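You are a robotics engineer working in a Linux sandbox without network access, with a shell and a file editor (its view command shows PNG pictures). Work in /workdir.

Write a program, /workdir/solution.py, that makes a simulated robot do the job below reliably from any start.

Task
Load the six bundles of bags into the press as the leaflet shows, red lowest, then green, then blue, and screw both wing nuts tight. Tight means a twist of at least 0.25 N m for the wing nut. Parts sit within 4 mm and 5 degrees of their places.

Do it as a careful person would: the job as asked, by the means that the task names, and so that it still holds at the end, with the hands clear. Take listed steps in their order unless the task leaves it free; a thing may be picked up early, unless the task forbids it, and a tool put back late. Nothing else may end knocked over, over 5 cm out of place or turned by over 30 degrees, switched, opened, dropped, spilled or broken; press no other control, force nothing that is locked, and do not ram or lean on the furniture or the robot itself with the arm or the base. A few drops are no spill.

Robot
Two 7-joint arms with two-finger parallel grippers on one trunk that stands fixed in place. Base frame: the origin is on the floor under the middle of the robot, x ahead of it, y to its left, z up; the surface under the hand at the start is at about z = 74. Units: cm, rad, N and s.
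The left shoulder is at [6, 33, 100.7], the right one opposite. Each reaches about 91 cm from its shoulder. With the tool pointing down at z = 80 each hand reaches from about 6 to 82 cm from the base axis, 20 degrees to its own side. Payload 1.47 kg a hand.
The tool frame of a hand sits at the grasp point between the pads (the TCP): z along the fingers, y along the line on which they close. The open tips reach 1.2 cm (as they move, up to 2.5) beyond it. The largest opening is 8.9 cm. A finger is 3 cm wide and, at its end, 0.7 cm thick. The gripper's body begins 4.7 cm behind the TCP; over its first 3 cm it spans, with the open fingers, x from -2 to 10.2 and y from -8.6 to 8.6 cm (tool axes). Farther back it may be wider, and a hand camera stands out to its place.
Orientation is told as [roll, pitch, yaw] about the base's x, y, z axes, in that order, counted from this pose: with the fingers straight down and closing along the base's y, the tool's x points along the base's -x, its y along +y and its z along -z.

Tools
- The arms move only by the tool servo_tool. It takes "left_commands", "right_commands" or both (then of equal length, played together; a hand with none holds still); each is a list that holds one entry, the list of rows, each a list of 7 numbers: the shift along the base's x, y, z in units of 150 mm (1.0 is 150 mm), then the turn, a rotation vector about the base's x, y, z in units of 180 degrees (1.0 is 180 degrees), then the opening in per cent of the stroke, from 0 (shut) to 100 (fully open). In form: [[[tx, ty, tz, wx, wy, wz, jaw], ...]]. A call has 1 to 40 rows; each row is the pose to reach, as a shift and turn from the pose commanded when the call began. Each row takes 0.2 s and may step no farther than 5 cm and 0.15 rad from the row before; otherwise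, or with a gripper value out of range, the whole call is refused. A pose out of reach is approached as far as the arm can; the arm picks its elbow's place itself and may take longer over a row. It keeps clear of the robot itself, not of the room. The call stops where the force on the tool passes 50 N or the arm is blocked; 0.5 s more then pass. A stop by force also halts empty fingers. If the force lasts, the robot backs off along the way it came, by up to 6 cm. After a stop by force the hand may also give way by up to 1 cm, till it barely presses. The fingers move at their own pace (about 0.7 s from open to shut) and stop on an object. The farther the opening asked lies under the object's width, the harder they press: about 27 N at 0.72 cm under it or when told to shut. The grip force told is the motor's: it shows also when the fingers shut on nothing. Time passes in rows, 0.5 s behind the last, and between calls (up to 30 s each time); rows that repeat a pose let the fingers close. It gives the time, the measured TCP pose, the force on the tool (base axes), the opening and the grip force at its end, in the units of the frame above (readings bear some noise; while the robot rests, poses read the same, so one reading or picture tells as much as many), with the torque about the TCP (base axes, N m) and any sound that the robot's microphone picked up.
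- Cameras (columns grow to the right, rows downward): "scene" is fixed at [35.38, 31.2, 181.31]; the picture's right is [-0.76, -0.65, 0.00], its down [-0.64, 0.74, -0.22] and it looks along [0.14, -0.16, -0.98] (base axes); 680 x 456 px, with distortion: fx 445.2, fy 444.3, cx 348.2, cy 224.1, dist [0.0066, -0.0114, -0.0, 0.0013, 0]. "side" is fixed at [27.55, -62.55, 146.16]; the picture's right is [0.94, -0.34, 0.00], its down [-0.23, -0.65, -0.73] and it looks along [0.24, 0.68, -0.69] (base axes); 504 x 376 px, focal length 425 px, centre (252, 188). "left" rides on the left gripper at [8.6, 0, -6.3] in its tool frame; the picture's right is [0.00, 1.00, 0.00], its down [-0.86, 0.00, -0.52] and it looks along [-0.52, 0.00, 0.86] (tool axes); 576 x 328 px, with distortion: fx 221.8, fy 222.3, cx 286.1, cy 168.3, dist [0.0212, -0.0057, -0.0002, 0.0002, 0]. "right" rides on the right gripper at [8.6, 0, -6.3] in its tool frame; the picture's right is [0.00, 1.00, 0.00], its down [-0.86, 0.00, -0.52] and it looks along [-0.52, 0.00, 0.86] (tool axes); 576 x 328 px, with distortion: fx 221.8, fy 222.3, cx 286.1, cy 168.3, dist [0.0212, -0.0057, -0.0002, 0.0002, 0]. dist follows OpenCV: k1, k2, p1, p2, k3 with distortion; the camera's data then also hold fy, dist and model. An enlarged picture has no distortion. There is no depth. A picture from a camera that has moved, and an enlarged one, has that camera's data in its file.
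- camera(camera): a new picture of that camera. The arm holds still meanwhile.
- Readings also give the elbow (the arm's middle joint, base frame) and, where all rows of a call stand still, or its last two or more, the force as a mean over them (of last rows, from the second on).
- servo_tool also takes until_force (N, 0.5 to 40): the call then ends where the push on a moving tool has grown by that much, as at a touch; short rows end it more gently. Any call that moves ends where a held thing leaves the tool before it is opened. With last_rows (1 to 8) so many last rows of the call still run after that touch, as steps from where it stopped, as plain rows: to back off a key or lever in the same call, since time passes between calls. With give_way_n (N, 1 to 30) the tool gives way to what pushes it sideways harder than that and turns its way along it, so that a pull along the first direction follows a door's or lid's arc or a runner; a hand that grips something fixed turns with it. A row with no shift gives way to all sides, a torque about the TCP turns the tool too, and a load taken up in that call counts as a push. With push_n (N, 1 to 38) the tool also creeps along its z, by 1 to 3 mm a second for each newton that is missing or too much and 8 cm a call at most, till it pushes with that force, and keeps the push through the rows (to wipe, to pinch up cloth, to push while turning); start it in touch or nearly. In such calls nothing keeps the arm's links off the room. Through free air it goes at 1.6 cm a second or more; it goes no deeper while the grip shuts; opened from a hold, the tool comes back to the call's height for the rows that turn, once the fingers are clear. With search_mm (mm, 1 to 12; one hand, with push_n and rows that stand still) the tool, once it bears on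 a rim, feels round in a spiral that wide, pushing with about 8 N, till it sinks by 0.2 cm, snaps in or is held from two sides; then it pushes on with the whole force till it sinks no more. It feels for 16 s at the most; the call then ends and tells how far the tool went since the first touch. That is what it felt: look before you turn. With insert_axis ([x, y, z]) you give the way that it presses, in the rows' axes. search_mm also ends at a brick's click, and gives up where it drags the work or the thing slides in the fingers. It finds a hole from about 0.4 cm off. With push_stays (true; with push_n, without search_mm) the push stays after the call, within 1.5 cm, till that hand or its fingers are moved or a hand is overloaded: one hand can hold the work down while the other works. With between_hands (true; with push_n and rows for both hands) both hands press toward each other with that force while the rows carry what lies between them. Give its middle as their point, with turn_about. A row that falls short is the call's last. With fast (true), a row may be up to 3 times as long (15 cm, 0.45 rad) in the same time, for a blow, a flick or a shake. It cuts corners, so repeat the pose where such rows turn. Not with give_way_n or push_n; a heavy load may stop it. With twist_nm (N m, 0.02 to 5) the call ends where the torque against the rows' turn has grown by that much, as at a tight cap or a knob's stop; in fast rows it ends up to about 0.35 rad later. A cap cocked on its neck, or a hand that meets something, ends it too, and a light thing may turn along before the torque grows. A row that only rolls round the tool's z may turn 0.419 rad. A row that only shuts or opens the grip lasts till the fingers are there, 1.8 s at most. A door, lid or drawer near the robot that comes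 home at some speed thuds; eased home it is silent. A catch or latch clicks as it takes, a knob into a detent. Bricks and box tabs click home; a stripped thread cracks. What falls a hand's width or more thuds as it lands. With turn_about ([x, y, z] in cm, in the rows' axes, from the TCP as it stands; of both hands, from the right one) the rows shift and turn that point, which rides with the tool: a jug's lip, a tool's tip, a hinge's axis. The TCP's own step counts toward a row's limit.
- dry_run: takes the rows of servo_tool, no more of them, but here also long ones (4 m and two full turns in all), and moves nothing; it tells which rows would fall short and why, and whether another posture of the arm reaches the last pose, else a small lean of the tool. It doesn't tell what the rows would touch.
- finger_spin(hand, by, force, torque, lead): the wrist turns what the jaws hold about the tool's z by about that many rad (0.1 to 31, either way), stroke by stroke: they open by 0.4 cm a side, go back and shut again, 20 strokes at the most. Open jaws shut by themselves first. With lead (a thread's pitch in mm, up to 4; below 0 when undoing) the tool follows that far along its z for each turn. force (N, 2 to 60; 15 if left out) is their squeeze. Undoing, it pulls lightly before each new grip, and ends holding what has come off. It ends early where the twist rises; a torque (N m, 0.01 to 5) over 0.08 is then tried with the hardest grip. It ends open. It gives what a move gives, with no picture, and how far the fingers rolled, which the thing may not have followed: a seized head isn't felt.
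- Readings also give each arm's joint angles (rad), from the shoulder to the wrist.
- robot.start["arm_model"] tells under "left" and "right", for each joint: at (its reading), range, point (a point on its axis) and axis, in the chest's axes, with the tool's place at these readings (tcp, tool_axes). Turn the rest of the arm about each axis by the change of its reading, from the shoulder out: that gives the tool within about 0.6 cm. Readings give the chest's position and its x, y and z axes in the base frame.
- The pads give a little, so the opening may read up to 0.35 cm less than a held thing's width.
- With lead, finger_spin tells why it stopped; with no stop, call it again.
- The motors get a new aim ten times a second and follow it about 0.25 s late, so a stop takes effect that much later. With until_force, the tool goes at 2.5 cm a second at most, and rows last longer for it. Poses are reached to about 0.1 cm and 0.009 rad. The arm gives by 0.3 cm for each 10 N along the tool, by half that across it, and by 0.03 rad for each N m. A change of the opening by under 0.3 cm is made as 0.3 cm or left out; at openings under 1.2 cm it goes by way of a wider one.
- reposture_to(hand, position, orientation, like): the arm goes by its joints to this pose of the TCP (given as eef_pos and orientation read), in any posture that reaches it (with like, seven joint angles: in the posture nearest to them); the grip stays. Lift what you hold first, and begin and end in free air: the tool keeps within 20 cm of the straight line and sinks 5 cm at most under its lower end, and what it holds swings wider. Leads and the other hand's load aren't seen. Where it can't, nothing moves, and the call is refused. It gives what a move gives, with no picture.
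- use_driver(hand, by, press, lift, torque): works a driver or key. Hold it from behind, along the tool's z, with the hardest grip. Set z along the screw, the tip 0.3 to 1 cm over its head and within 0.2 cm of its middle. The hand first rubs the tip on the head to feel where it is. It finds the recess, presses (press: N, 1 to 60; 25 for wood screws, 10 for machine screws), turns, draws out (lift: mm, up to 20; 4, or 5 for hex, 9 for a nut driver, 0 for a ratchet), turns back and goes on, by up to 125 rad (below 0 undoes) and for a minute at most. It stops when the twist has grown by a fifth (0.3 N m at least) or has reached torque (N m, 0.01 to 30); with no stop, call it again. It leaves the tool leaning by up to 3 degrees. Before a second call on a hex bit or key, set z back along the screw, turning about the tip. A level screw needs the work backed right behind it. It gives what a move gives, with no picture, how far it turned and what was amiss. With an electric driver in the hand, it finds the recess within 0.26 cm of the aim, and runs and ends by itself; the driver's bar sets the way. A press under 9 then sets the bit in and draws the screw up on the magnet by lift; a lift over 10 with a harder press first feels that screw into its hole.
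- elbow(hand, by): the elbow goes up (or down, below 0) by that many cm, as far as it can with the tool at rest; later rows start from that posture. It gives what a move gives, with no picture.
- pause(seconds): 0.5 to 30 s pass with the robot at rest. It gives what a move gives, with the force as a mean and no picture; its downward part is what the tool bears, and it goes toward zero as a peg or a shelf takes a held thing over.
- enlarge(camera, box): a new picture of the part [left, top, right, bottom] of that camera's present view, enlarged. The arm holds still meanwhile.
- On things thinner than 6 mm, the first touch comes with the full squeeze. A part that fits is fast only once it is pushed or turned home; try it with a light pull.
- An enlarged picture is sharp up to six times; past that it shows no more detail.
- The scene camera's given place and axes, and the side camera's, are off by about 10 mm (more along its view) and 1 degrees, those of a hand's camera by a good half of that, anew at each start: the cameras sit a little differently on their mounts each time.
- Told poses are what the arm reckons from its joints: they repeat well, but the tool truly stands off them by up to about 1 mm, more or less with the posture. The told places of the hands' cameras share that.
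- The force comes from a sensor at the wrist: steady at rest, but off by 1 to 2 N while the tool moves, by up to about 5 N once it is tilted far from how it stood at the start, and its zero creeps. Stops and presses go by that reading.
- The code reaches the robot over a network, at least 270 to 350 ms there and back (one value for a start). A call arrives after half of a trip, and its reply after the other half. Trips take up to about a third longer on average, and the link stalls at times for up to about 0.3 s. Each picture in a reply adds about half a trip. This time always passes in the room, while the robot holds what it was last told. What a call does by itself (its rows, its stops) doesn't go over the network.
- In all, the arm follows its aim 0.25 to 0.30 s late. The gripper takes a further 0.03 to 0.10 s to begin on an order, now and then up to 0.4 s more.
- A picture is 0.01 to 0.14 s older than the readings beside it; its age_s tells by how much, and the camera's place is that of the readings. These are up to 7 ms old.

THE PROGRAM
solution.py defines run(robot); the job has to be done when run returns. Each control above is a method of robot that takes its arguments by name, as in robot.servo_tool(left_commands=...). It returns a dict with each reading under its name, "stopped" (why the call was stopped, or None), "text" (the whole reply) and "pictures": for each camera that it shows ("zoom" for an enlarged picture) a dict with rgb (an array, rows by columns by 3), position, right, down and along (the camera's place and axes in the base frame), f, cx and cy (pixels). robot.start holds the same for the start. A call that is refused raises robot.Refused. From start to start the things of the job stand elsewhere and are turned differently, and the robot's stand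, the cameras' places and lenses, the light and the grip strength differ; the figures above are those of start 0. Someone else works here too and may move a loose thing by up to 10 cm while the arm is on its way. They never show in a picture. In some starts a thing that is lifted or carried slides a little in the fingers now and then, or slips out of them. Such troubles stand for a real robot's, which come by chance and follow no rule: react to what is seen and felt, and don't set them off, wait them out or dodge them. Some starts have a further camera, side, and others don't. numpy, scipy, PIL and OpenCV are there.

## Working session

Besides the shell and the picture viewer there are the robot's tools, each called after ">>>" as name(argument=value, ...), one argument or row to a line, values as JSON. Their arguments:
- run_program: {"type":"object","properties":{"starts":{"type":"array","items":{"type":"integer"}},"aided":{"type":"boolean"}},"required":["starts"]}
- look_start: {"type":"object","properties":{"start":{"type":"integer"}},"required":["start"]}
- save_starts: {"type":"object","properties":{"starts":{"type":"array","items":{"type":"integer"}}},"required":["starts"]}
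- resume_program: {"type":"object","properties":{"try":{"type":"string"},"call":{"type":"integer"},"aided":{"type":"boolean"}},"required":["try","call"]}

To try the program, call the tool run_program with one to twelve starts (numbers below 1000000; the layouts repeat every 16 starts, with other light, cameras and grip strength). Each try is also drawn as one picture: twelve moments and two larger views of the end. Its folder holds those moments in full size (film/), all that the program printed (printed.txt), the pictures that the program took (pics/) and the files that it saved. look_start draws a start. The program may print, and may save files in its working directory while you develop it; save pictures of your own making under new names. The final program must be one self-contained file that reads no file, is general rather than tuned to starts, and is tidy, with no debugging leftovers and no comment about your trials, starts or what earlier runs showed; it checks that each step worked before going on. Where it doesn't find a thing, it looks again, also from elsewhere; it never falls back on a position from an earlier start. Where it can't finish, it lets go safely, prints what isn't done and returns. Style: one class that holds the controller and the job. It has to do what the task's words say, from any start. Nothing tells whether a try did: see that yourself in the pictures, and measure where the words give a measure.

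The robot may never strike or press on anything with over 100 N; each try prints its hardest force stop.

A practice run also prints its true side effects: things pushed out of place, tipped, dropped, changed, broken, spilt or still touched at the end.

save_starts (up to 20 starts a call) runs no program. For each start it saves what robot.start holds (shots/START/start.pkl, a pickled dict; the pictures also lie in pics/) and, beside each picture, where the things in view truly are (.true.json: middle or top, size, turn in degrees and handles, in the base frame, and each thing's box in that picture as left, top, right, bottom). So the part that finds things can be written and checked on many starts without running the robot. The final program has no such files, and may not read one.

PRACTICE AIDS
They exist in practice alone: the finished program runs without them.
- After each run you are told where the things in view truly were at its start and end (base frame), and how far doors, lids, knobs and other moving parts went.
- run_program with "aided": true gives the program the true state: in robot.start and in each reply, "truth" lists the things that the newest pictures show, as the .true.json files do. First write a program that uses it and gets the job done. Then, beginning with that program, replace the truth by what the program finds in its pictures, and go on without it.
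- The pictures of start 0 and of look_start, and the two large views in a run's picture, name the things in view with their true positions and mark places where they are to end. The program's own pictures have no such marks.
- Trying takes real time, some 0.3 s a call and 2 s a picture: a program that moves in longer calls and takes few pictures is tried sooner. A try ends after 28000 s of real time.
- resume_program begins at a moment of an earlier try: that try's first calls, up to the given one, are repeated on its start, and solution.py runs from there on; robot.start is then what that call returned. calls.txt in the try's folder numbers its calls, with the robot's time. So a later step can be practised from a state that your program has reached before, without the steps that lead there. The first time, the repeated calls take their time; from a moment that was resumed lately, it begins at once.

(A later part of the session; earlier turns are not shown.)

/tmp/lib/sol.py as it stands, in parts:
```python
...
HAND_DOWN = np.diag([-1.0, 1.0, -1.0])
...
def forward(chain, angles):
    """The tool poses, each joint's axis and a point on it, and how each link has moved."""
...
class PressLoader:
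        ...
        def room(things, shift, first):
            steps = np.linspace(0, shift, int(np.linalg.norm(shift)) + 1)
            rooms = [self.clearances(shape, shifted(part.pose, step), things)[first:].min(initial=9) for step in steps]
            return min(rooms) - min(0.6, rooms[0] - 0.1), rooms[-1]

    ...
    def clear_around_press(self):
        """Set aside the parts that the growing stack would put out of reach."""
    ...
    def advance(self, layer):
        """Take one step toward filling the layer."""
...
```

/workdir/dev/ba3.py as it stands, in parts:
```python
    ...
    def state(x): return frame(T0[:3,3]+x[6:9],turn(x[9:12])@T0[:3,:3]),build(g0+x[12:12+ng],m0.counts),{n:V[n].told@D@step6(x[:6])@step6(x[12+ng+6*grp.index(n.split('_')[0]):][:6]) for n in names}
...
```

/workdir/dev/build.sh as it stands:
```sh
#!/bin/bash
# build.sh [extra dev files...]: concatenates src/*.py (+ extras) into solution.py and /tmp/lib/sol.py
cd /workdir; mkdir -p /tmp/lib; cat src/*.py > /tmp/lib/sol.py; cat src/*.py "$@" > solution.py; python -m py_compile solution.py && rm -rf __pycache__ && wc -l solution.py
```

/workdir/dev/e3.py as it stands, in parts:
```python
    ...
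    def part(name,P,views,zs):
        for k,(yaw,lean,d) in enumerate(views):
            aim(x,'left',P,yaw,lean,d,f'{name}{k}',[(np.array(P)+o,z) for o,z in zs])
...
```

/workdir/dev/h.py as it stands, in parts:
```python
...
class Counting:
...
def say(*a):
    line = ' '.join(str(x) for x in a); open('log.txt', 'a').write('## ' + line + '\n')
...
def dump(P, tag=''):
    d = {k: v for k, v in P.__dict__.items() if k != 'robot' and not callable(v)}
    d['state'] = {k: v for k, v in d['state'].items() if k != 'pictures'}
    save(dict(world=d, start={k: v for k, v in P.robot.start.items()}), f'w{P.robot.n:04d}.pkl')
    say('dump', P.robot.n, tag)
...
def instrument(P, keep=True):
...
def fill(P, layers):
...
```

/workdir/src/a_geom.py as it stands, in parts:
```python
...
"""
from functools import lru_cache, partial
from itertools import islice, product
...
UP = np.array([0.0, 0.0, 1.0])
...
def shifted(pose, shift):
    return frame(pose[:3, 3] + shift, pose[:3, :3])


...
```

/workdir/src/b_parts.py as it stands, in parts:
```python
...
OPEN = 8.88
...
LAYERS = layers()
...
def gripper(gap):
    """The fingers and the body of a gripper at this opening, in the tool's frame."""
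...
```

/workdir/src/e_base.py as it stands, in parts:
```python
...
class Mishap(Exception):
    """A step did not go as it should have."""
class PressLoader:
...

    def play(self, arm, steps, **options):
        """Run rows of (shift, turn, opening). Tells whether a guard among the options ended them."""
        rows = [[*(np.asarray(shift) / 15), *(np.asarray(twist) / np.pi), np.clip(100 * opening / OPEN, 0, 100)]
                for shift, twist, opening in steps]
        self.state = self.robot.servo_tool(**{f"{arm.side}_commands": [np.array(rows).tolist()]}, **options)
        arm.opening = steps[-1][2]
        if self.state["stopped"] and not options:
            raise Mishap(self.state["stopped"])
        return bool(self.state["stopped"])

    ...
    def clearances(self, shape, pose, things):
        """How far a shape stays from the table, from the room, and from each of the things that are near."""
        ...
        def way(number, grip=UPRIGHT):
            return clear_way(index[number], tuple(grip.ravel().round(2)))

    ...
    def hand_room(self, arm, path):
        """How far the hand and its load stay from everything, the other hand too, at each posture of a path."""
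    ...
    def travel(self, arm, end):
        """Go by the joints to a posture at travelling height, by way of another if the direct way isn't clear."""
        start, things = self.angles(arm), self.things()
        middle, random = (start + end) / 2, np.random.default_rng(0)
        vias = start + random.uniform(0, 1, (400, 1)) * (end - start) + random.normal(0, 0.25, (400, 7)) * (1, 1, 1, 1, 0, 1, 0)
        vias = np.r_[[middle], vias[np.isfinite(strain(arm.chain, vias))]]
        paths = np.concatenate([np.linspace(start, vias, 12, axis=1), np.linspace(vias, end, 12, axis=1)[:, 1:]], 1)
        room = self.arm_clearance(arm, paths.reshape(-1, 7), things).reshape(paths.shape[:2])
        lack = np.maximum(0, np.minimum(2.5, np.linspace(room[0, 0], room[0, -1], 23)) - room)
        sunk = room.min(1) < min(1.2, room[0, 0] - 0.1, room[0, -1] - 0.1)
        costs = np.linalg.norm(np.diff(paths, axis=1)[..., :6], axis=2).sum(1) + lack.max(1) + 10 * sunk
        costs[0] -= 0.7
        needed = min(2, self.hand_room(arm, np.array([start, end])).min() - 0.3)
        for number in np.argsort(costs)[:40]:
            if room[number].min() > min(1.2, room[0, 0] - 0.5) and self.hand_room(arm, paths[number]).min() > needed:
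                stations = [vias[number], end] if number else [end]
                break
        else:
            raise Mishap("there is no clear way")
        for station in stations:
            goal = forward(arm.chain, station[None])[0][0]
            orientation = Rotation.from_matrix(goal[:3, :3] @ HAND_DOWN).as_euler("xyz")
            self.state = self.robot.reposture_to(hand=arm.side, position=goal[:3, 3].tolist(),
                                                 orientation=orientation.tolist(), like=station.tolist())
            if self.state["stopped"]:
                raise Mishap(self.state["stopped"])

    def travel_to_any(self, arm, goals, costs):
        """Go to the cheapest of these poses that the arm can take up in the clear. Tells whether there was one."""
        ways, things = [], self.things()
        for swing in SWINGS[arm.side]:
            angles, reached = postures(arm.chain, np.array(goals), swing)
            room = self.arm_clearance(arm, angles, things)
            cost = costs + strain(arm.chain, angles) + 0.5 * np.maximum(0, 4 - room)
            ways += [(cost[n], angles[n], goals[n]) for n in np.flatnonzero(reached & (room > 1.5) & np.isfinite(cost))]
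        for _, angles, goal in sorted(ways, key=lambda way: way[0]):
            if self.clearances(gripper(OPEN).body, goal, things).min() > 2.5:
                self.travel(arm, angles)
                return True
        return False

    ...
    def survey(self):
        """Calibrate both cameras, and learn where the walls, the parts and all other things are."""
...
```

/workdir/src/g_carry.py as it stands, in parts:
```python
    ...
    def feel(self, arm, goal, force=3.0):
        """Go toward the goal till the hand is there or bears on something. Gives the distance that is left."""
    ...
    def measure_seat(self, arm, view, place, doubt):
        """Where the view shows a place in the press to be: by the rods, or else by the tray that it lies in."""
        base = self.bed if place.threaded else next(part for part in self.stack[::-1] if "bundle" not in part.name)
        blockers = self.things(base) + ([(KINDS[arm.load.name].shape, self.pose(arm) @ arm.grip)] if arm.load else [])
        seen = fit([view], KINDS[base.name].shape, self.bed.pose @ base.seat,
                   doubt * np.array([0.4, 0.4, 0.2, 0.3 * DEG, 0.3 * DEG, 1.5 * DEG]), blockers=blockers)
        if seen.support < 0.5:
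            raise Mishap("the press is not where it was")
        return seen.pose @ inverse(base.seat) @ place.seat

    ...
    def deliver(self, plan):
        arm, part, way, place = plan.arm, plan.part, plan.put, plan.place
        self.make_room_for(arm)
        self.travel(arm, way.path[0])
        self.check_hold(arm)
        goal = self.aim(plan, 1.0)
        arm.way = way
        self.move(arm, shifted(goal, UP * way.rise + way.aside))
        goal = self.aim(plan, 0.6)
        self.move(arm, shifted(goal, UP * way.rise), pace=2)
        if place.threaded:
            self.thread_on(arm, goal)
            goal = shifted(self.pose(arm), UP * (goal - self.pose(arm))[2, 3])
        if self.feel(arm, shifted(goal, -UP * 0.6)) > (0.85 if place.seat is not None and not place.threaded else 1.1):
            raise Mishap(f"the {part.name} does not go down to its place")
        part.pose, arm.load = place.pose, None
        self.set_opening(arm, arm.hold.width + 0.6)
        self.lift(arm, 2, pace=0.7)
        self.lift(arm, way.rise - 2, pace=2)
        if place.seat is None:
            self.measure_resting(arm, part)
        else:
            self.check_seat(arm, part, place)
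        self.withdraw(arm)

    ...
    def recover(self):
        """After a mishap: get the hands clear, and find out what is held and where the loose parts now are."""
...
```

>>> resume_program(
  try="runs/014_start3",
  call=139,
  aided=true,
)

```text
start 3: the program ran to its end; ended at 541 s after 111 calls; force stops 0; side effects: none; picture: runs/015_start3/film.png
truly, at the start (base frame, cm): press bed middle [64.1, 1.1, 83.1], turned -93.0 degrees; red banded bundle middle [63.5, 42.3, 75.1], turned -100.0 degrees; red banded bundle middle [83.8, -41.1, 75.1], turned -37.0 degrees; press board middle [45.0, 32.2, 74.8], turned 63.0 degrees; green banded bundle middle [56.1, -40.2, 75.1], turned 100.0 degrees; green banded bundle middle [63.0, 32.9, 75.1], turned -111.0 degrees; press board middle [36.7, -18.4, 74.8], turned -1.0 degrees; blue banded bundle middle [68.1, 22.5, 75.1], turned 64.0 degrees; blue banded bundle middle [60.1, -17.4, 75.1], turned -171.0 degrees; top board middle [50.8, 4.2, 75.1], turned -90.0 degrees; press beam middle [82.2, 33.9, 74.8], turned 63.0 degrees; rubber buffer middle [59.7, 17.9, 74.9], turned -94.0 degrees; rubber buffer middle [37.2, 4.1, 74.9], turned 25.0 degrees; washer middle [74.6, -11.3, 75.9], turned -90.0 degrees; washer middle [74.6, -17.3, 75.9], turned -90.0 degrees; wing nut middle [58.5, -29.8, 74.9], turned 102.0 degrees
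truly, at the end (base frame, cm): press bed middle [64.1, 1.1, 83.1], turned -93.0 degrees; red banded bundle middle [52.8, 42.0, 75.6], turned -111.0 degrees; red banded bundle middle [64.4, 4.8, 77.1], turned -93.0 degrees; press board middle [45.0, 32.2, 74.8], turned 63.0 degrees; green banded bundle middle [54.3, -38.9, 75.1], turned 96.0 degrees; green banded bundle middle [63.9, 6.1, 79.3], turned 87.0 degrees; press board middle [43.3, -22.5, 74.8], turned -2.0 degrees; blue banded bundle middle [68.1, 22.5, 75.1], turned 64.0 degrees; blue banded bundle middle [60.1, -17.4, 75.1], turned -171.0 degrees; top board middle [50.8, 4.2, 75.1], turned -90.0 degrees; press beam middle [82.2, 33.9, 74.8], turned 63.0 degrees; rubber buffer middle [59.7, 17.9, 74.9], turned -94.0 degrees; rubber buffer middle [37.2, 4.1, 74.9], turned 25.0 degrees; washer middle [74.6, -11.3, 75.9], turned -90.0 degrees; washer middle [74.6, -17.3, 75.9], turned -90.0 degrees; wing nut middle [58.5, -29.8, 74.9], turned 102.0 degrees
156 MISHAP the press is not where it was
162 MISHAP the press is not where it was
174 MISHAP the press is not where it was
181 MISHAP the green bundle is not where it was
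Traceback (most recent call last):
  File "solution.py", line 1565, in run
    fill(P, LAYERS[:-1])
    ~~~~^^^^^^^^^^^^^^^^
  File "solution.py", line 1557, in fill
    P.advance(layer); dump(P, layer.name)
    ~~~~~~~~~^^^^^^^
  File "solution.py", line 1477, in advance
    return self.bring(self.loose(layer.name), self.places_in(layer))
           ~~~~~~~~~~^^^^^^^^^^^^^^^^^^^^^^^^^^^^^^^^^^^^^^^^^^^^^^^
  File "solution.py", line 1295, in bring
    if (plan and plan.cost < 2 * EASY) or not any(self.make_way(part) for part in ([plan.part] if plan else parts)):
                                              ~~~^^^^^^^^^^^^^^^^^^^^^^^^^^^^^^^^^^^^^^^^^^^^^^^^^^^^^^^^^^^^^^^^^^
  File "solution.py", line 1295, in <genexpr>
    if (plan and plan.cost < 2 * EASY) or not any(self.make_way(part) for part in ([plan.part] if plan else parts)):
                                                  ~~~~~~~~~~~~~^^^^^^
  File "solution.py", line 1266, in make_way
    self.drag(drag)
    ~~~~~~~~~^^^^^^
  File "solution.py", line 1455, in drag
    self.search(part.pose[:3, 3] + plan.shift)
    ~~~~~~~~~~~^^^^^^^^^^^^^^^^^^^^^^^^^^^^^^^
  File "solution.py", line 1105, in search
    view = self.view_of(arms[number == 1], point, 38, variety=min(number, 2))
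  File "solution.py", line 987, in view_of
    return self.look(arm) if self.travel_to_any(arm, goals, np.array(costs)) else None
                             ~~~~~~~~~~~~~~~~~~^^^^^^^^^^^^^^^^^^^^^^^^^^^^^
  File "solution.py", line 958, in travel_to_any
    self.travel(arm, angles)
    ~~~~~~~~~~~^^^^^^^^^^^^^
  File "solution.py", line 943, in travel
    self.state = self.robot.reposture_to(hand=arm.side, position=goal[:3, 3].tolist(),
                 ~~~~~~~~~~~~~~~~~~~~~~~^^^^^^^^^^^^^^^^^^^^^^^^^^^^^^^^^^^^^^^^^^^^^^
  File "solution.py", line 1494, in g
    r = f(**kw); s.n += 1
Refused: it found no way there; nothing moved
```

View /workdir/runs/015_start3/film.png

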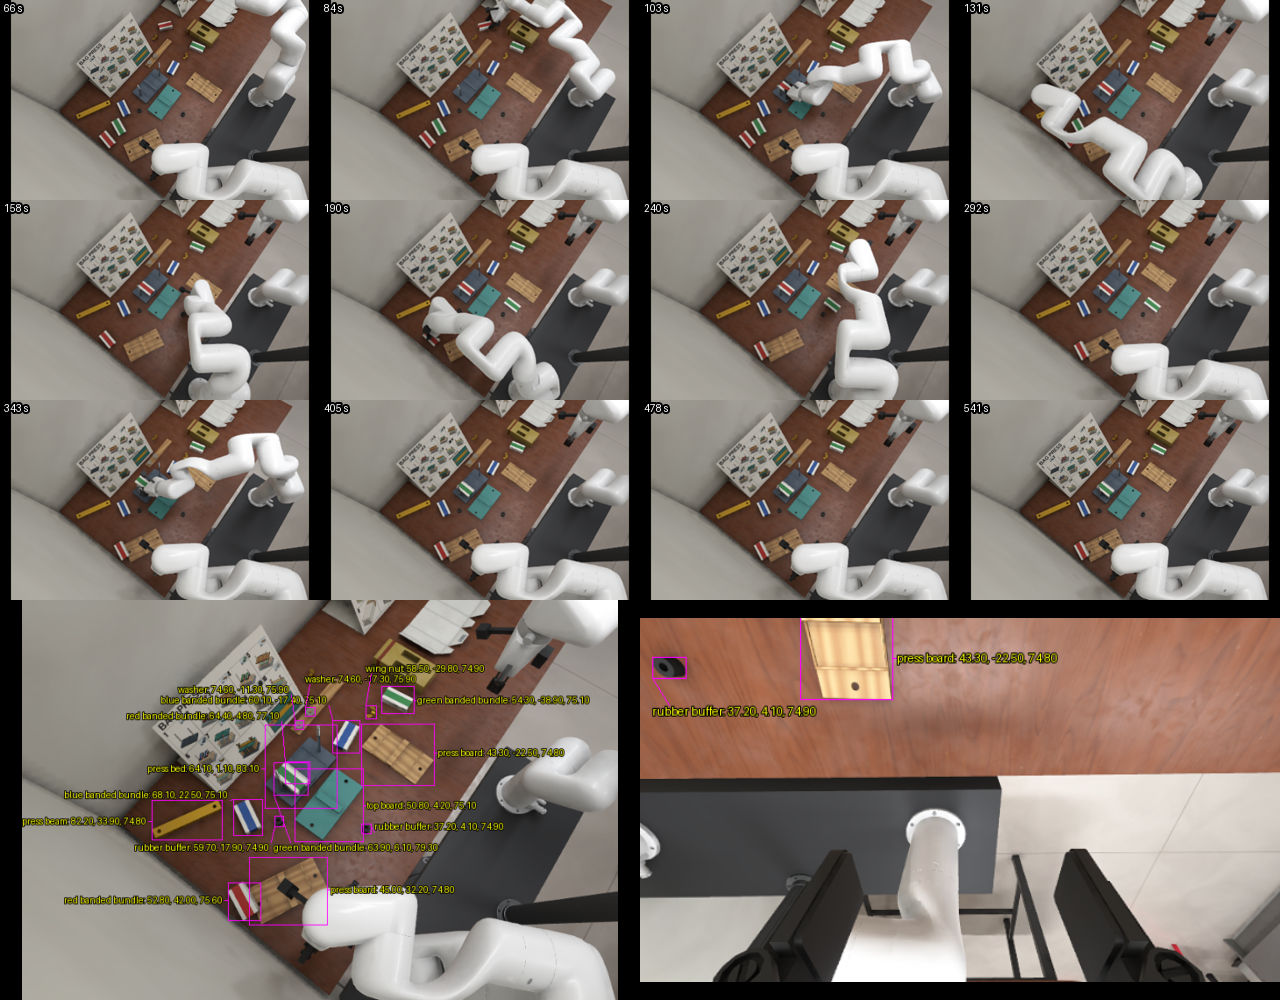

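```bash
cd /workdir; dev/lg 015_start3 139 200; diff <(cut -d' ' -f1,2,4 runs/014_start3/calls.txt) <(cut -d' ' -f1,2,4 runs/015_start3/calls.txt) | head -20
```

```text
140 pause {seconds: 0.5} t=281.7 r p=[ 30. -37.97 109.96] F=[ 0.5 0.2 -0.2] T=[-0.02 0.06 -0.01] gap=5.59 g=0.0
141 reposture_to {hand: left} t=291.7 l p=[ 30.05 32.98 110.03] F=[ 0.3 0. -0.1] T=[ 0.01 0.03 -0.02] gap=2.51 g=0.1
142 t=293.1 r p=[ 30. -37.97 109.96] F=[ 0.3 0.2 -0.4] T=[-0.02 0.04 -0.01] gap=6.19 g=0.0
143 reposture_to {hand: right} t=297.1 r p=[ 39.33 -4.2 103.97] F=[ 0.5 0.3 -0.3] T=[-0.03 0.02 0.05] gap=6.19 g=0.0
144 t=299.5 r p=[39.39 -4.3 85.72] F=[ 0.2 0.2 -0.3] T=[-0.01 0. 0.03] gap=6.19 g=0.0
145 camera {camera: right}
## fit green bundle sup 1.00 n 266 moved [ 0.03 -0.05 -0.01] [-0. -0. 0.1] vs truth [-0.07 0.03 -0.05] yaw 86.3/-93.0
146 t=301.6 r p=[39.39 -4.3 85.74] F=[ 0.2 0.2 -0.3] T=[-0.02 0. 0.04] gap=6.19 g=0.1
147 {until_force: 3.0} t=305.8 r p=[39.4 -4.28 77.68] F=[ 0.2 0.3 -0.1] T=[-0.03 -0.02 0.05] gap=6.19 g=0.0
148 camera {camera: right}
## fit green bundle sup 1.00 n 266 moved [-0.07 0.01 -0.06] [-0. -0. -0.] vs truth [-0.13 0.04 -0.11] yaw 86.3/-93.0
149 t=307.8 r p=[39.42 -4.27 77.73] F=[ 0.2 0.2 -0.1] T=[-0.06 -0.04 0.05] gap=5.02 g=22.1
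150 t=310.0 r p=[39.44 -4.28 80.73] F=[ 0.3 0.3 -0.9] T=[-0.04 0. 0.05] gap=5.02 g=22.5
151 t=312.0 r p=[39.41 -4.23 85.72] F=[ 0.3 0.3 -0.9] T=[-0.03 -0.01 0.05] gap=5.02 g=22.4
152 t=314.5 r p=[ 39.43 -4.3 104.05] F=[ 0.1 0.5 -0.9] T=[-0.06 -0.03 0.06] gap=5.02 g=22.2
153 reposture_to {hand: right} t=320.3 r p=[ 61. 5.05 103.98] F=[ 0.1 0.1 -0.5] T=[-0.01 0.05 -0.03] gap=5.02 g=23.2
154 camera {camera: right}
## fit green bundle sup 0.97 n 266 moved [-0. 0. -0.06] [ 0.1 -0.3 -0. ] vs truth [ 0.02 0.04 -0.08] yaw -93.8/87.0
## fit board sup 0.84 n 173 moved [-0.08 0.93 -0.55] [0.1 0. 0.1] vs truth [20.75 24.56 3.68] yaw 86.3/-2.0
155 t=322.9 r p=[60.84 5.84 90.35] F=[ 0.3 0.3 -0.3] T=[-0.03 0.11 -0.06] gap=5.02 g=23.5
156 camera {camera: right}
## fit green bundle sup 0.98 n 266 moved [-0. 0. -0.] [ 0.1 -0.1 -0. ] vs truth [ 0.05 0.03 -0.12] yaw -93.8/87.0
## fit board sup 0.36 n 337 moved [-0.23 0.02 0. ] [-0. 0. 0.7] vs truth [20.6 23.65 4.24] yaw 86.9/-2.0
## MISHAP the press is not where it was
157 pause {seconds: 1.0} t=325.4 r p=[60.85 5.84 90.34] F=[ 0.3 0.3 -0.3] T=[-0.03 0.1 -0.05] gap=5.02 g=23.1
158 t=327.5 r p=[ 61.03 4.96 104.01] F=[ 0.1 0.4 -0.5] T=[-0.04 0.08 -0.07] gap=5.02 g=22.1
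## dump 158 recovered
159 reposture_to {hand: right} t=329.1 r p=[ 61.03 4.97 104. ] F=[ 0.2 0.4 -0.5] T=[-0.04 0.09 -0.06] gap=5.02 g=23.2
160 camera {camera: right}
## fit green bundle sup 0.95 n 266 moved [ 0. -0. 0.] [0. 0.1 0. ] vs truth [ 0.04 0.05 -0.07] yaw -93.8/86.0
## fit board sup 0.75 n 168 moved [-0.21 1.13 -0.04] [-0. 0. 0.3] vs truth [20.62 24.77 4.19] yaw 86.5/-2.0
161 t=331.8 r p=[60.64 6.14 90.8 ] F=[ 0.2 0.2 -0.5] T=[-0.02 0.07 -0.05] gap=5.02 g=22.6
162 camera {camera: right}
## fit green bundle sup 0.96 n 266 moved [ 0. 0. -0.01] [ 0.1 -0.1 -0. ] vs truth [ 0.05 0.03 -0.08] yaw -93.4/87.0
## fit board sup 0.35 n 332 moved [-0.19 0.07 -0.02] [0. 0. 0.2] vs truth [20.64 23.71 4.21] yaw 86.4/-2.0
## MISHAP the press is not where it was
163 pause {seconds: 1.0} t=334.4 r p=[60.63 6.16 90.8 ] F=[ 0.1 0.1 -0.6] T=[-0.01 0.06 -0.03] gap=5.02 g=23.5
164 t=336.4 r p=[ 61. 5.02 104.01] F=[-0.1 0.1 -0.5] T=[-0.01 0.04 -0.02] gap=5.02 g=22.9
## dump 164 recovered
165 reposture_to {hand: right} t=338.0 r p=[ 61. 5.02 103.97] F=[ 0. 0. -0.6] T=[ 0. 0.05 -0.02] gap=5.02 g=22.6
166 camera {camera: right}
## fit green bundle sup 0.96 n 266 moved [-0. -0. 0.] [-0. -0. -0.] vs truth [ 0.01 0.07 -0.1 ] yaw -94.0/86.0
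## fit board sup 0.77 n 162 moved [-0.12 1.13 -0.1 ] [ 0. 0. -0.1] vs truth [20.71 24.76 4.14] yaw 86.1/-2.0
167 t=340.6 r p=[60.78 6.1 90.78] F=[ 0.1 0.2 -0.6] T=[-0.02 0.05 -0.04] gap=5.02 g=22.4
168 camera {camera: right}
## fit green bundle sup 0.97 n 266 moved [-0. 0. -0.] [ 0. -0.1 -0. ] vs truth [-0.01 0.06 -0.19] yaw -93.9/86.0
## fit board sup 0.61 n 341 moved [-0.39 1.31 -0.33] [0.1 0. 0.1] vs truth [20.44 24.95 3.9 ] yaw 86.3/-2.0
169 t=342.7 r p=[60.61 6.34 90.58] F=[ 0.3 0.3 -0.7] T=[-0.03 0.07 -0.05] gap=5.02 g=22.1
170 {until_force: 3.0} t=347.1 r p=[60.55 6.39 82. ] F=[0.1 0.2 0.1] T=[-0.02 0. -0.05] gap=5.02 g=23.3
171 t=348.5 r p=[60.62 6.3 81.99] F=[ 0. 0.3 -0.1] T=[-0.04 0.02 -0.05] gap=5.59 g=0.1
172 t=350.3 r p=[60.54 6.3 84. ] F=[ 0.2 0.2 -0.2] T=[-0.03 0.02 -0.05] gap=5.59 g=0.1
173 t=352.4 r p=[60.59 6.32 89.94] F=[ 0. 0.3 -0.3] T=[-0.03 -0.01 -0.05] gap=5.59 g=0.1
174 camera {camera: right}
## fit board sup 0.41 n 556 moved [-0.21 0.06 -0.07] [ 0. -0. 0.] vs truth [20.62 23.69 4.17] yaw 86.2/-2.0
## MISHAP the press is not where it was
175 pause {seconds: 1.0} t=354.9 r p=[60.59 6.34 89.93] F=[ 0.1 0.2 -0.2] T=[-0.03 0.02 -0.04] gap=5.59 g=0.0
176 t=356.3 r p=[60.57 6.3 90.9 ] F=[ 0.3 0. -0.1] T=[ 0. 0.03 -0.02] gap=5.59 g=0.1
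177 t=358.4 r p=[ 60.95 5.02 104. ] F=[0.3 0.2 0. ] T=[-0.03 0.05 -0.04] gap=5.59 g=0.1
## dump 177 recovered
178 t=363.4 r p=[ 60.95 5.04 104. ] F=[0.3 0.1 0.1] T=[-0.02 0.07 -0.03] gap=6.19 g=0.1
179 reposture_to {hand: right} t=365.0 r p=[ 60.94 4.97 103.95] F=[ 0.2 -0.2 -0.2] T=[ 0.01 0.04 -0.02] gap=6.19 g=0.1
180 t=367.0 r p=[61.05 5. 90.8 ] F=[ 0.5 0. -0.3] T=[ 0. 0.05 -0.02] gap=6.19 g=0.1
181 camera {camera: right}
## fit green bundle sup 0.51 n 266 moved [-0.7 0.27 -0.02] [ 0. 0. -0.1] vs truth [-0.23 -1.06 0.79] yaw -93.9/87.0
## MISHAP the green bundle is not where it was
182 pause {seconds: 1.0} t=369.3 r p=[61.04 5.01 90.83] F=[ 0.4 0. -0.2] T=[ 0. 0.05 -0.02] gap=6.19 g=0.1
183 t=371.3 r p=[ 60.96 5.03 104.05] F=[ 0.4 0. -0.2] T=[ 0.01 0.03 -0.02] gap=6.19 g=0.0
184 reposture_to {hand: right} t=374.4 r p=[ 29.95 -38.02 110. ] F=[ 0.5 -0.1 -0.2] T=[ 0.03 0.06 -0.01] gap=6.19 g=0.1
185 t=376.0 l p=[ 30.04 32.97 110.06] F=[-0.1 -0.2 -0.2] T=[ 0.03 -0.03 -0.02] gap=8.85 g=0.0
186 reposture_to {hand: left} t=378.9 l p=[ 57.2 7.57 104.98] F=[-0.3 -0.3 -0.3] T=[ 0.03 -0.06 0.01] gap=8.85 g=0.2
187 camera {camera: left}
188 reposture_to {hand: left} t=383.3 l p=[ 30.01 33.02 110.06] F=[-0.1 0.3 -0.4] T=[-0.04 -0.03 -0.03] gap=8.85 g=0.1
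189 t=384.7 r p=[ 30.01 -38.01 110. ] F=[ 0.6 0.2 -0.4] T=[-0.01 0.07 -0.02] gap=8.89 g=0.1
190 reposture_to {hand: right} t=387.3 r p=[ 58.23 2.68 104.93] F=[ 0.3 0.2 -0.2] T=[-0.02 0. -0.05] gap=8.89 g=0.1
191 camera {camera: right}
192 reposture_to {hand: right} t=391.5 r p=[ 29.99 -38.01 109.97] F=[ 0.5 0.2 -0.5] T=[-0.03 0.06 -0.01] gap=8.89 g=0.0
193 reposture_to {hand: left} t=394.5 l p=[ 54. 14.25 105.01] F=[-0.3 -0.2 -0.4] T=[ 0.01 -0.08 0.01] gap=8.85 g=0.0
194 camera {camera: left}
195 reposture_to {hand: left} t=398.9 l p=[ 30.01 32.96 110.04] F=[ 0.6 -0.6 0. ] T=[ 0.08 0.09 -0.02] gap=8.85 g=0.0
196 reposture_to {hand: right} t=401.4 r p=[ 56.15 -11.14 105.02] F=[0.4 0.1 0.2] T=[-0.01 0.03 -0.01] gap=8.89 g=0.0
197 camera {camera: right}
198 reposture_to {hand: right} t=405.4 r p=[ 29.97 -38.03 110.04] F=[ 0.3 0.3 -0.3] T=[-0.03 0.04 -0.02] gap=8.89 g=0.0
199 reposture_to {hand: left} t=409.2 l p=[ 73.66 14.03 105.01] F=[-0.4 -0.4 -0.3] T=[ 0.04 -0.07 0.02] gap=8.85 g=0.0
200 camera {camera: left}
44,147c44,249
< 44 96.6 reposture_to
< 45 96.9 camera
< 46 99.0 servo_tool
< 47 99.3 camera
< 48 100.6 servo_tool
< 49 105.0 servo_tool
< 50 106.3 servo_tool
< 51 107.7 servo_tool
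< 52 109.4 servo_tool
< 53 110.8 servo_tool
< 54 111.1 camera
< 55 112.4 servo_tool
< 56 114.2 servo_tool
< 57 125.5 reposture_to
< 58 127.2 servo_tool
< 59 130.4 reposture_to
< 60 132.8 reposture_to
< 61 135.0 servo_tool
< 62 135.3 camera
```

```bash
cd /workdir; python - <<'EOF'
p='/workdir/src/e_base.py'; s=open(p).read()
a=s.index("        for number in np.argsort(costs)[:40]:"); b=s.index("    def travel_to_any")
s=s[:a]+'''        for number in np.argsort(costs)[:40]:
            if room[number].min() > min(1.2, room[0, 0] - 0.5) and self.hand_room(arm, paths[number]).min() > needed:
                for station in [vias[number], end] if number else [end]:
                    self.swing_to(arm, station)
                return
        raise Mishap("there is no clear way")

    def swing_to(self, arm, end):
        """Move the joints evenly, in pieces that are short enough for the hand's way to be nearly straight."""
        path = np.linspace(self.angles(arm), end, 9)
        hands = forward(arm.chain, path)[0]
        points = hands[:, :3, 3]
        if (np.linalg.norm(points - np.linspace(points[0], points[-1], 9), axis=1).max() > 14
                or points[:, 2].min() < points[[0, -1], 2].min() - 3):
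            self.swing_to(arm, path[4])
        orientation = Rotation.from_matrix(hands[-1, :3, :3] @ HAND_DOWN).as_euler("xyz")
        self.call(self.robot.reposture_to, hand=arm.side, position=points[-1].tolist(), orientation=orientation.tolist(),
                  like=end.tolist())
        if self.state["stopped"]:
            raise Mishap(self.state["stopped"])

'''+s[b:]
s=s.replace('''    def play(self, arm, steps, **options):''','''    def call(self, control, **arguments):
        try:
            self.state = control(**arguments)
        except self.robot.Refused as refusal:
            raise Mishap(str(refusal)) from refusal

    def play(self, arm, steps, **options):''')
s=s.replace('''        self.state = self.robot.servo_tool(**{f"{arm.side}_commands": [np.array(rows).tolist()]}, **options)''','''        self.call(self.robot.servo_tool, **{f"{arm.side}_commands": [np.array(rows).tolist()]}, **options)''')
s=s.replace('''        middle, random = (start + end) / 2, np.random.default_rng(0)
''','''        middle, random = (start + end) / 2, self.random
''')
s=s.replace('''        for _, angles, goal in sorted(ways, key=lambda way: way[0]):
            if self.clearances(gripper(OPEN).body, goal, things).min() > 2.5:
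                self.travel(arm, angles)
                return True
        return False''','''        clear = (angles for _, angles, goal in sorted(ways, key=lambda way: way[0])
                 if self.clearances(gripper(OPEN).body, goal, things).min() > 2.5)
        for angles in islice(clear, 3):
            with suppress(Mishap):
                self.travel(arm, angles)
                return True
        return False''')
open(p,'w').write(s)
p='/workdir/src/a_geom.py'; s=open(p).read()
s=s.replace("from functools import","from contextlib import suppress\nfrom functools import")
open(p,'w').write(s)
p='/workdir/src/g_carry.py'; s=open(p).read()
s=s.replace('''        if seen.support < 0.5:
            raise Mishap("the press is not where it was")''','''        if seen.support < 0.5 or np.linalg.norm((seen.pose - self.bed.pose @ base.seat)[:3, 3]) > 0.7:
            raise Mishap("the press is not where it was")''')
s=s.replace('''        if self.feel(arm, shifted(goal, -UP * 0.6)) > (0.85 if place.seat is not None and not place.threaded else 1.1):
            raise Mishap(f"the {part.name} does not go down to its place")''','''        height = self.feel(arm, shifted(goal, -UP * 0.6)) - 0.6
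        print("height", round(height, 2), end=" ")
        if not -0.45 < height < (0.25 if place.seat is not None and not place.threaded else 0.5):
            raise Mishap(f"the {part.name} does not come to rest in its place")''')
open(p,'w').write(s)
EOF
cat > dev/t1.py <<'EOF'
def run(robot):
    P = PressLoader(Counting(robot, robot.start, 0))
    try:
        P.survey(); dump(P, 'survey'); instrument(P)
        for _ in range(4):
            try:
                P.clear_around_press(); break
            except Mishap as e:
                say('MISHAP', e); print(P.robot.n, 'MISHAP', e); P.recover()
                for a in P.arms:
                    if a.load: P.advance(LAYERS[0])
        fill(P, LAYERS[:-1])
    except Exception:
        traceback.print_exc(file=sys.stdout)
EOF
dev/build.sh dev/h.py dev/t1.py
```

```text
1593 solution.py
```

>>> run_program(
  starts=[3,2,4,6],
  aided=true,
)

```text
start 3: the program ran to its end; ended at 984 s after 462 calls; force stops 0; side effects: prs buffer0 is still touched; picture: runs/016_start3/film.png
truly, at the start (base frame, cm): press bed middle [64.1, 1.1, 83.1], turned -93.0 degrees; red banded bundle middle [63.5, 42.3, 75.1], turned -100.0 degrees; red banded bundle middle [83.8, -41.1, 75.1], turned -37.0 degrees; press board middle [45.0, 32.2, 74.8], turned 63.0 degrees; green banded bundle middle [56.1, -40.2, 75.1], turned 100.0 degrees; green banded bundle middle [63.0, 32.9, 75.1], turned -111.0 degrees; press board middle [36.7, -18.4, 74.8], turned -1.0 degrees; blue banded bundle middle [68.1, 22.5, 75.1], turned 64.0 degrees; blue banded bundle middle [60.1, -17.4, 75.1], turned -171.0 degrees; top board middle [50.8, 4.2, 75.1], turned -90.0 degrees; press beam middle [82.2,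 33.9, 74.8], turned 63.0 degrees; rubber buffer middle [59.7, 17.9, 74.9], turned -94.0 degrees; rubber buffer middle [37.2, 4.1, 74.9], turned 25.0 degrees; washer middle [74.6, -11.3, 75.9], turned -90.0 degrees; washer middle [74.6, -17.3, 75.9], turned -90.0 degrees; wing nut middle [58.5, -29.8, 74.9], turned 102.0 degrees
truly, at the end (base frame, cm): press bed middle [64.1, 1.1, 83.1], turned -93.0 degrees; red banded bundle middle [63.8, -2.5, 77.1], turned 87.0 degrees; red banded bundle middle [64.4, 4.8, 77.1], turned -93.0 degrees; press board middle [64.1, 1.2, 82.0], turned -93.0 degrees; green banded bundle middle [63.9, -2.3, 80.1], turned 86.0 degrees; green banded bundle middle [64.5, 4.9, 80.1], turned -94.0 degrees; press board middle [64.2, 1.2, 79.0], turned 86.0 degrees; blue banded bundle middle [64.0, -2.4, 83.1], turned 86.0 degrees; blue banded bundle middle [64.4, 4.9, 83.1], turned 87.0 degrees; top board middle [64.2, 1.1, 85.3], turned -93.0 degrees; press beam middle [64.1, 1.2, 87.3], turned -93.0 degrees; rubber buffer middle [59.8, 18.0, 101.7], turned -97.0 degrees; rubber buffer middle [63.6, -7.5, 89.0], turned 104.0 degrees; washer middle [74.6, -11.3, 75.9], turned -90.0 degrees; washer middle [74.6, -17.3, 75.9], turned -90.0 degrees; wing nut middle [58.5, -29.8, 74.9], turned 102.0 degrees
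bundle 1.0 0.1
146 MISHAP stopped in row 5 (left hand): the held thing left the tool; the commanded pose is now the measured one
height -0.04 seat board 0.97 0.24
height -0.05 seat green bundle 0.99 0.26
height -0.23 seat green bundle 1.0 0.29
height -0.02 seat board 0.85 0.11
height -0.08 seat blue bundle 1.0 0.34
height -0.18 seat blue bundle 1.0 0.22
height -0.01 seat top board 0.98 0.12
height 3.31 359 MISHAP the beam does not come to rest in its place
364 MISHAP the beam has shifted in the fingers
height -0.0 seat beam 0.99 0.73
377 MISHAP the beam is not in its seat
height -0.1 seat beam 1.0 0.15
height 2.8 425 MISHAP the buffer does not come to rest in its place
height -0.45 seat buffer 0.8 0.15
453 MISHAP it found no way there; nothing moved
454 MISHAP it found no way there; nothing moved
455 MISHAP it found no way there; nothing moved
456 MISHAP it found no way there; nothing moved
457 MISHAP it found no way there; nothing moved
Traceback (most recent call last):
  File "solution.py", line 757, in call
    self.state = control(**arguments)
                 ~~~~~~~^^^^^^^^^^^^^
  File "solution.py", line 1512, in g
    r = f(**kw); s.n += 1
Refused: it found no way there; nothing moved

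The above exception was the direct cause of the following exception:

Traceback (most recent call last):
  File "solution.py", line 1591, in run
    fill(P, LAYERS[:-1])
    ~~~~^^^^^^^^^^^^^^^^
  File "solution.py", line 1575, in fill
    P.advance(layer); dump(P, layer.name)
    ~~~~~~~~~^^^^^^^
  File "solution.py", line 1500, in advance
    self.deliver(plan)
    ~~~~~~~~~~~~^^^^^^
  File "solution.py", line 1424, in deliver
    self.travel(arm, way.path[0])
    ~~~~~~~~~~~^^^^^^^^^^^^^^^^^^
  File "solution.py", line 944, in travel
    self.swing_to(arm, station)
    ~~~~~~~~~~~~~^^^^^^^^^^^^^^
  File "solution.py", line 957, in swing_to
    self.call(self.robot.reposture_to, hand=arm.side, position=points[-1].tolist(), orientation=orientation.tolist(),
    ~~~~~~~~~^^^^^^^^^^^^^^^^^^^^^^^^^^^^^^^^^^^^^^^^^^^^^^^^^^^^^^^^^^^^^^^^^^^^^^^^^^^^^^^^^^^^^^^^^^^^^^^^^^^^^^^^
  File "solution.py", line 759, in call
    raise Mishap(str(refusal)) from refusal
<run_path>.Mishap: it found no way there; nothing moved

start 2: the program ran to its end; ended at 201 s after 75 calls; force stops 0; side effects: prs buffer1 is still touched; picture: runs/016_start2/film.png
truly, at the start (base frame, cm): press bed middle [63.9, 15.6, 83.1], turned -97.0 degrees; red banded bundle middle [65.4, 51.2, 75.1], turned -68.0 degrees; red banded bundle middle [88.3, -29.7, 75.1], turned -41.0 degrees; press board middle [41.9, 45.0, 74.8], turned 170.0 degrees; green banded bundle middle [59.5, -7.0, 75.1], turned -73.0 degrees; green banded bundle middle [62.5, 40.3, 75.1], turned 135.0 degrees; press board middle [41.7, -14.2, 74.8], turned 129.0 degrees; blue banded bundle middle [64.5, 31.2, 75.1], turned -90.0 degrees; blue banded bundle middle [62.8, -21.2, 75.1], turned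 -6.0 degrees; top board middle [45.5, 20.6, 75.1], turned -119.0 degrees; press beam middle [75.0, 39.8, 74.8], turned -85.0 degrees; rubber buffer middle [74.9, 22.1, 74.9], turned 128.0 degrees; rubber buffer middle [75.9, 7.3, 74.9], turned 25.0 degrees; washer middle [73.1, 0.0, 75.9], turned -87.0 degrees; washer middle [73.4, -6.0, 75.9], turned -87.0 degrees; wing nut middle [51.7, 2.5, 74.9], turned -51.0 degrees
truly, at the end (base frame, cm): press bed middle [63.9, 15.6, 83.1], turned -97.0 degrees; red banded bundle middle [65.4, 51.2, 75.1], turned -68.0 degrees; red banded bundle middle [88.3, -29.7, 75.1], turned -41.0 degrees; press board middle [41.9, 45.0, 74.8], turned 170.0 degrees; green banded bundle middle [59.5, -7.0, 75.1], turned -73.0 degrees; green banded bundle middle [62.5, 40.3, 75.1], turned 135.0 degrees; press board middle [41.7, -14.2, 74.8], turned 129.0 degrees; blue banded bundle middle [63.6, 30.8, 75.1], turned -97.0 degrees; blue banded bundle middle [62.8, -21.2, 75.1], turned -6.0 degrees; top board middle [45.5, 20.6, 75.1], turned -119.0 degrees; press beam middle [75.0, 39.8, 74.8], turned -85.0 degrees; rubber buffer middle [74.9, 22.1, 74.9], turned 128.0 degrees; rubber buffer middle [54.0, 13.9, 75.0], turned -72.0 degrees; washer middle [73.1, 0.0, 75.9], turned -87.0 degrees; washer middle [73.4, -6.0, 75.9], turned -87.0 degrees; wing nut middle [51.7, 2.5, 74.9], turned -51.0 degrees
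42 MISHAP stopped in row 4 (left hand): the held thing left the tool; the commanded pose is now the measured one
height -0.51 66 MISHAP the buffer does not come to rest in its place
height -0.57 Traceback (most recent call last):
  File "solution.py", line 1586, in run
    P.clear_around_press(); break
    ~~~~~~~~~~~~~~~~~~~~^^
  File "solution.py", line 1305, in clear_around_press
    if effort < EASY or effort <= self.pick_cost(part.name, part.pose, others) + 0.5 or not self.make_way(part):
                                                                                            ~~~~~~~~~~~~~^^^^^^
  File "solution.py", line 1285, in make_way
    self.carry(plan)
    ~~~~~~~~~~^^^^^^
  File "solution.py", line 1464, in carry
    self.deliver(plan)
    ~~~~~~~~~~~~^^^^^^
  File "solution.py", line 1437, in deliver
    raise Mishap(f"the {part.name} does not come to rest in its place")
<run_path>.Mishap: the buffer does not come to rest in its place

During handling of the above exception, another exception occurred:

Traceback (most recent call last):
  File "solution.py", line 1590, in run
    if a.load: P.advance(LAYERS[0])
               ~~~~~~~~~^^^^^^^^^^^
  File "solution.py", line 1500, in advance
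    self.deliver(plan)
    ~~~~~~~~~~~~^^^^^^
  File "solution.py", line 1437, in deliver
    raise Mishap(f"the {part.name} does not come to rest in its place")
<run_path>.Mishap: the buffer does not come to rest in its place

start 4: the program ran to its end; ended at 552 s after 240 calls; force stops 0; side effects: none; picture: runs/016_start4/film.png
truly, at the start (base frame, cm): press bed middle [61.1, 3.1, 83.1], turned -95.0 degrees; red banded bundle middle [62.7, 40.6, 75.1], turned -54.0 degrees; red banded bundle middle [64.5, -20.8, 75.1], turned -90.0 degrees; press board middle [35.8, 23.7, 74.8], turned 60.0 degrees; green banded bundle middle [84.0, -30.5, 75.1], turned 158.0 degrees; green banded bundle middle [60.0, 29.2, 75.1], turned -103.0 degrees; press board middle [39.1, -19.5, 74.8], turned -171.0 degrees; blue banded bundle middle [61.8, 20.1, 75.1], turned -88.0 degrees; blue banded bundle middle [74.4, -38.7, 75.1], turned -178.0 degrees; top board middle [37.8, -0.3, 75.1], turned 27.0 degrees; press beam middle [73.4, 34.4, 74.8], turned -89.0 degrees; rubber buffer middle [84.6, 31.4, 74.9], turned 9.0 degrees; rubber buffer middle [73.2, 8.6, 74.9], turned -118.0 degrees; washer middle [73.0, -9.0, 75.9], turned -88.0 degrees; washer middle [73.2, -15.0, 75.9], turned -88.0 degrees; wing nut middle [62.8, -27.1, 74.9], turned -38.0 degrees
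truly, at the end (base frame, cm): press bed middle [61.1, 3.1, 83.1], turned -95.0 degrees; red banded bundle middle [61.4, 6.7, 77.1], turned -95.0 degrees; red banded bundle middle [60.8, -0.6, 77.1], turned -94.0 degrees; press board middle [35.8, 23.7, 74.8], turned 60.0 degrees; green banded bundle middle [93.5, -30.8, 75.1], turned 157.0 degrees; green banded bundle middle [60.6, -0.5, 80.1], turned 85.0 degrees; press board middle [61.1, 3.1, 79.0], turned -95.0 degrees; blue banded bundle middle [48.0, 14.1, 75.1], turned -140.0 degrees; blue banded bundle middle [74.4, -38.7, 75.1], turned -178.0 degrees; top board middle [37.8, -0.3, 75.1], turned 27.0 degrees; press beam middle [73.4, 34.4, 74.8], turned -89.0 degrees; rubber buffer middle [84.6, 31.4, 74.9], turned 9.0 degrees; rubber buffer middle [51.2, 5.0, 74.9], turned -35.0 degrees; washer middle [73.0, -9.0, 75.9], turned -88.0 degrees; washer middle [73.2, -15.0, 75.9], turned -88.0 degrees; wing nut middle [62.8, -27.1, 74.9], turned -38.0 degrees
height -0.02 71 MISHAP the buffer can't be made out in the fingers
height -0.19 height -0.11 seat red bundle 1.0 0.13
height -0.04 seat red bundle 1.0 0.16
height 0.02 seat board 0.91 0.08
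height 0.01 seat green bundle 1.0 0.12
195 MISHAP the green bundle is not where it was
204 MISHAP the green bundle is not where it was
213 MISHAP the green bundle is not where it was
222 MISHAP the green bundle is not where it was
231 MISHAP the green bundle is not where it was
240 MISHAP the green bundle is not where it was
Traceback (most recent call last):
  File "solution.py", line 1591, in run
    fill(P, LAYERS[:-1])
    ~~~~^^^^^^^^^^^^^^^^
  File "solution.py", line 1575, in fill
    P.advance(layer); dump(P, layer.name)
    ~~~~~~~~~^^^^^^^
  File "solution.py", line 1495, in advance
    return self.bring(self.loose(layer.name), self.places_in(layer))
           ~~~~~~~~~~^^^^^^^^^^^^^^^^^^^^^^^^^^^^^^^^^^^^^^^^^^^^^^^
  File "solution.py", line 1311, in bring
    if (plan and plan.cost < 2 * EASY) or not any(self.make_way(part) for part in ([plan.part] if plan else parts)):
                                              ~~~^^^^^^^^^^^^^^^^^^^^^^^^^^^^^^^^^^^^^^^^^^^^^^^^^^^^^^^^^^^^^^^^^^
  File "solution.py", line 1311, in <genexpr>
    if (plan and plan.cost < 2 * EASY) or not any(self.make_way(part) for part in ([plan.part] if plan else parts)):
                                                  ~~~~~~~~~~~~~^^^^^^
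  File "solution.py", line 1282, in make_way
    self.drag(drag)
    ~~~~~~~~~^^^^^^
  File "solution.py", line 1468, in drag
    goal = self.approach(arm, part, plan.press, 0)
  File "solution.py", line 1377, in approach
    goal = self.measure_resting(arm, part) @ way.goal
           ~~~~~~~~~~~~~~~~~~~~^^^^^^^^^^^
  File "solution.py", line 1345, in measure_resting
    raise Mishap(f"the {part.name} is not where it was")
<run_path>.Mishap: the green bundle is not where it was

start 6: the program ran to its end; ended at 948 s after 424 calls; force stops 0; side effects: prs buffer0 is still touched; picture: runs/016_start6/film.png
truly, at the start (base frame, cm): press bed middle [64.2, 5.7, 83.1], turned -90.0 degrees; red banded bundle middle [60.0, 38.8, 75.1], turned -30.0 degrees; red banded bundle middle [65.4, -22.6, 75.1], turned -91.0 degrees; press board middle [40.1, 28.0, 74.8], turned -45.0 degrees; green banded bundle middle [57.1, -14.6, 75.1], turned -97.0 degrees; green banded bundle middle [59.1, 28.7, 75.1], turned -94.0 degrees; press board middle [36.9, -23.3, 74.8], turned -103.0 degrees; blue banded bundle middle [63.9, 20.8, 75.1], turned -93.0 degrees; blue banded bundle middle [72.8, -41.1, 75.1], turned 180.0 degrees; top board middle [43.0, -1.1, 75.1], turned -174.0 degrees; press beam middle [73.8, 32.8, 74.8], turned -95.0 degrees; rubber buffer middle [74.9, 5.2, 74.9], turned -54.0 degrees; rubber buffer middle [89.3, -22.5, 74.9], turned 1.0 degrees; washer middle [73.9, -8.3, 75.9], turned -86.0 degrees; washer middle [74.3, -14.3, 75.9], turned -86.0 degrees; wing nut middle [49.0, -29.2, 74.9], turned 42.0 degrees
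truly, at the end (base frame, cm): press bed middle [64.2, 5.7, 83.1], turned -90.0 degrees; red banded bundle middle [64.1, 9.4, 77.1], turned -91.0 degrees; red banded bundle middle [64.3, 2.2, 77.1], turned -90.0 degrees; press board middle [64.2, 5.8, 82.0], turned -90.0 degrees; green banded bundle middle [64.2, 2.0, 80.1], turned -90.0 degrees; green banded bundle middle [64.2, 9.3, 80.1], turned 90.0 degrees; press board middle [64.3, 5.7, 79.0], turned -90.0 degrees; blue banded bundle middle [64.2, 2.2, 83.1], turned -90.0 degrees; blue banded bundle middle [64.3, 9.5, 83.1], turned -90.0 degrees; top board middle [64.3, 5.7, 85.3], turned 90.0 degrees; press beam middle [64.2, 5.7, 87.4], turned -91.0 degrees; rubber buffer middle [64.3, 14.5, 88.4], turned 172.0 degrees; rubber buffer middle [89.3, -22.5, 74.9], turned 1.0 degrees; washer middle [73.9, -8.3, 75.9], turned -86.0 degrees; washer middle [74.3, -14.3, 75.9], turned -86.0 degrees; wing nut middle [49.0, -29.2, 74.9], turned 42.0 degrees
height -0.08 height -0.19 height -0.1 seat red bundle 1.0 0.17
height -0.02 seat red bundle 1.0 0.1
height 8.87 154 MISHAP the board does not come to rest in its place
height 0.01 seat board 0.94 0.11
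177 MISHAP the green bundle is not where it was
height -0.09 seat green bundle 0.99 0.16
height -0.03 seat green bundle 1.0 0.11
height -0.07 seat board 0.96 0.12
height -0.11 seat blue bundle 1.0 0.25
height -0.1 seat blue bundle 0.99 0.15
height -0.0 seat top board 0.93 0.1
height -0.0 seat beam 1.0 0.14
height -0.53 374 MISHAP the buffer does not come to rest in its place
height -0.54 384 MISHAP the buffer does not come to rest in its place
height -0.54 394 MISHAP the buffer does not come to rest in its place
height -0.52 404 MISHAP the buffer does not come to rest in its place
height -0.53 414 MISHAP the buffer does not come to rest in its place
height -0.52 424 MISHAP the buffer does not come to rest in its place
Traceback (most recent call last):
  File "solution.py", line 1591, in run
    fill(P, LAYERS[:-1])
    ~~~~^^^^^^^^^^^^^^^^
  File "solution.py", line 1575, in fill
    P.advance(layer); dump(P, layer.name)
    ~~~~~~~~~^^^^^^^
  File "solution.py", line 1500, in advance
    self.deliver(plan)
    ~~~~~~~~~~~~^^^^^^
  File "solution.py", line 1437, in deliver
    raise Mishap(f"the {part.name} does not come to rest in its place")
<run_path>.Mishap: the buffer does not come to rest in its place
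```

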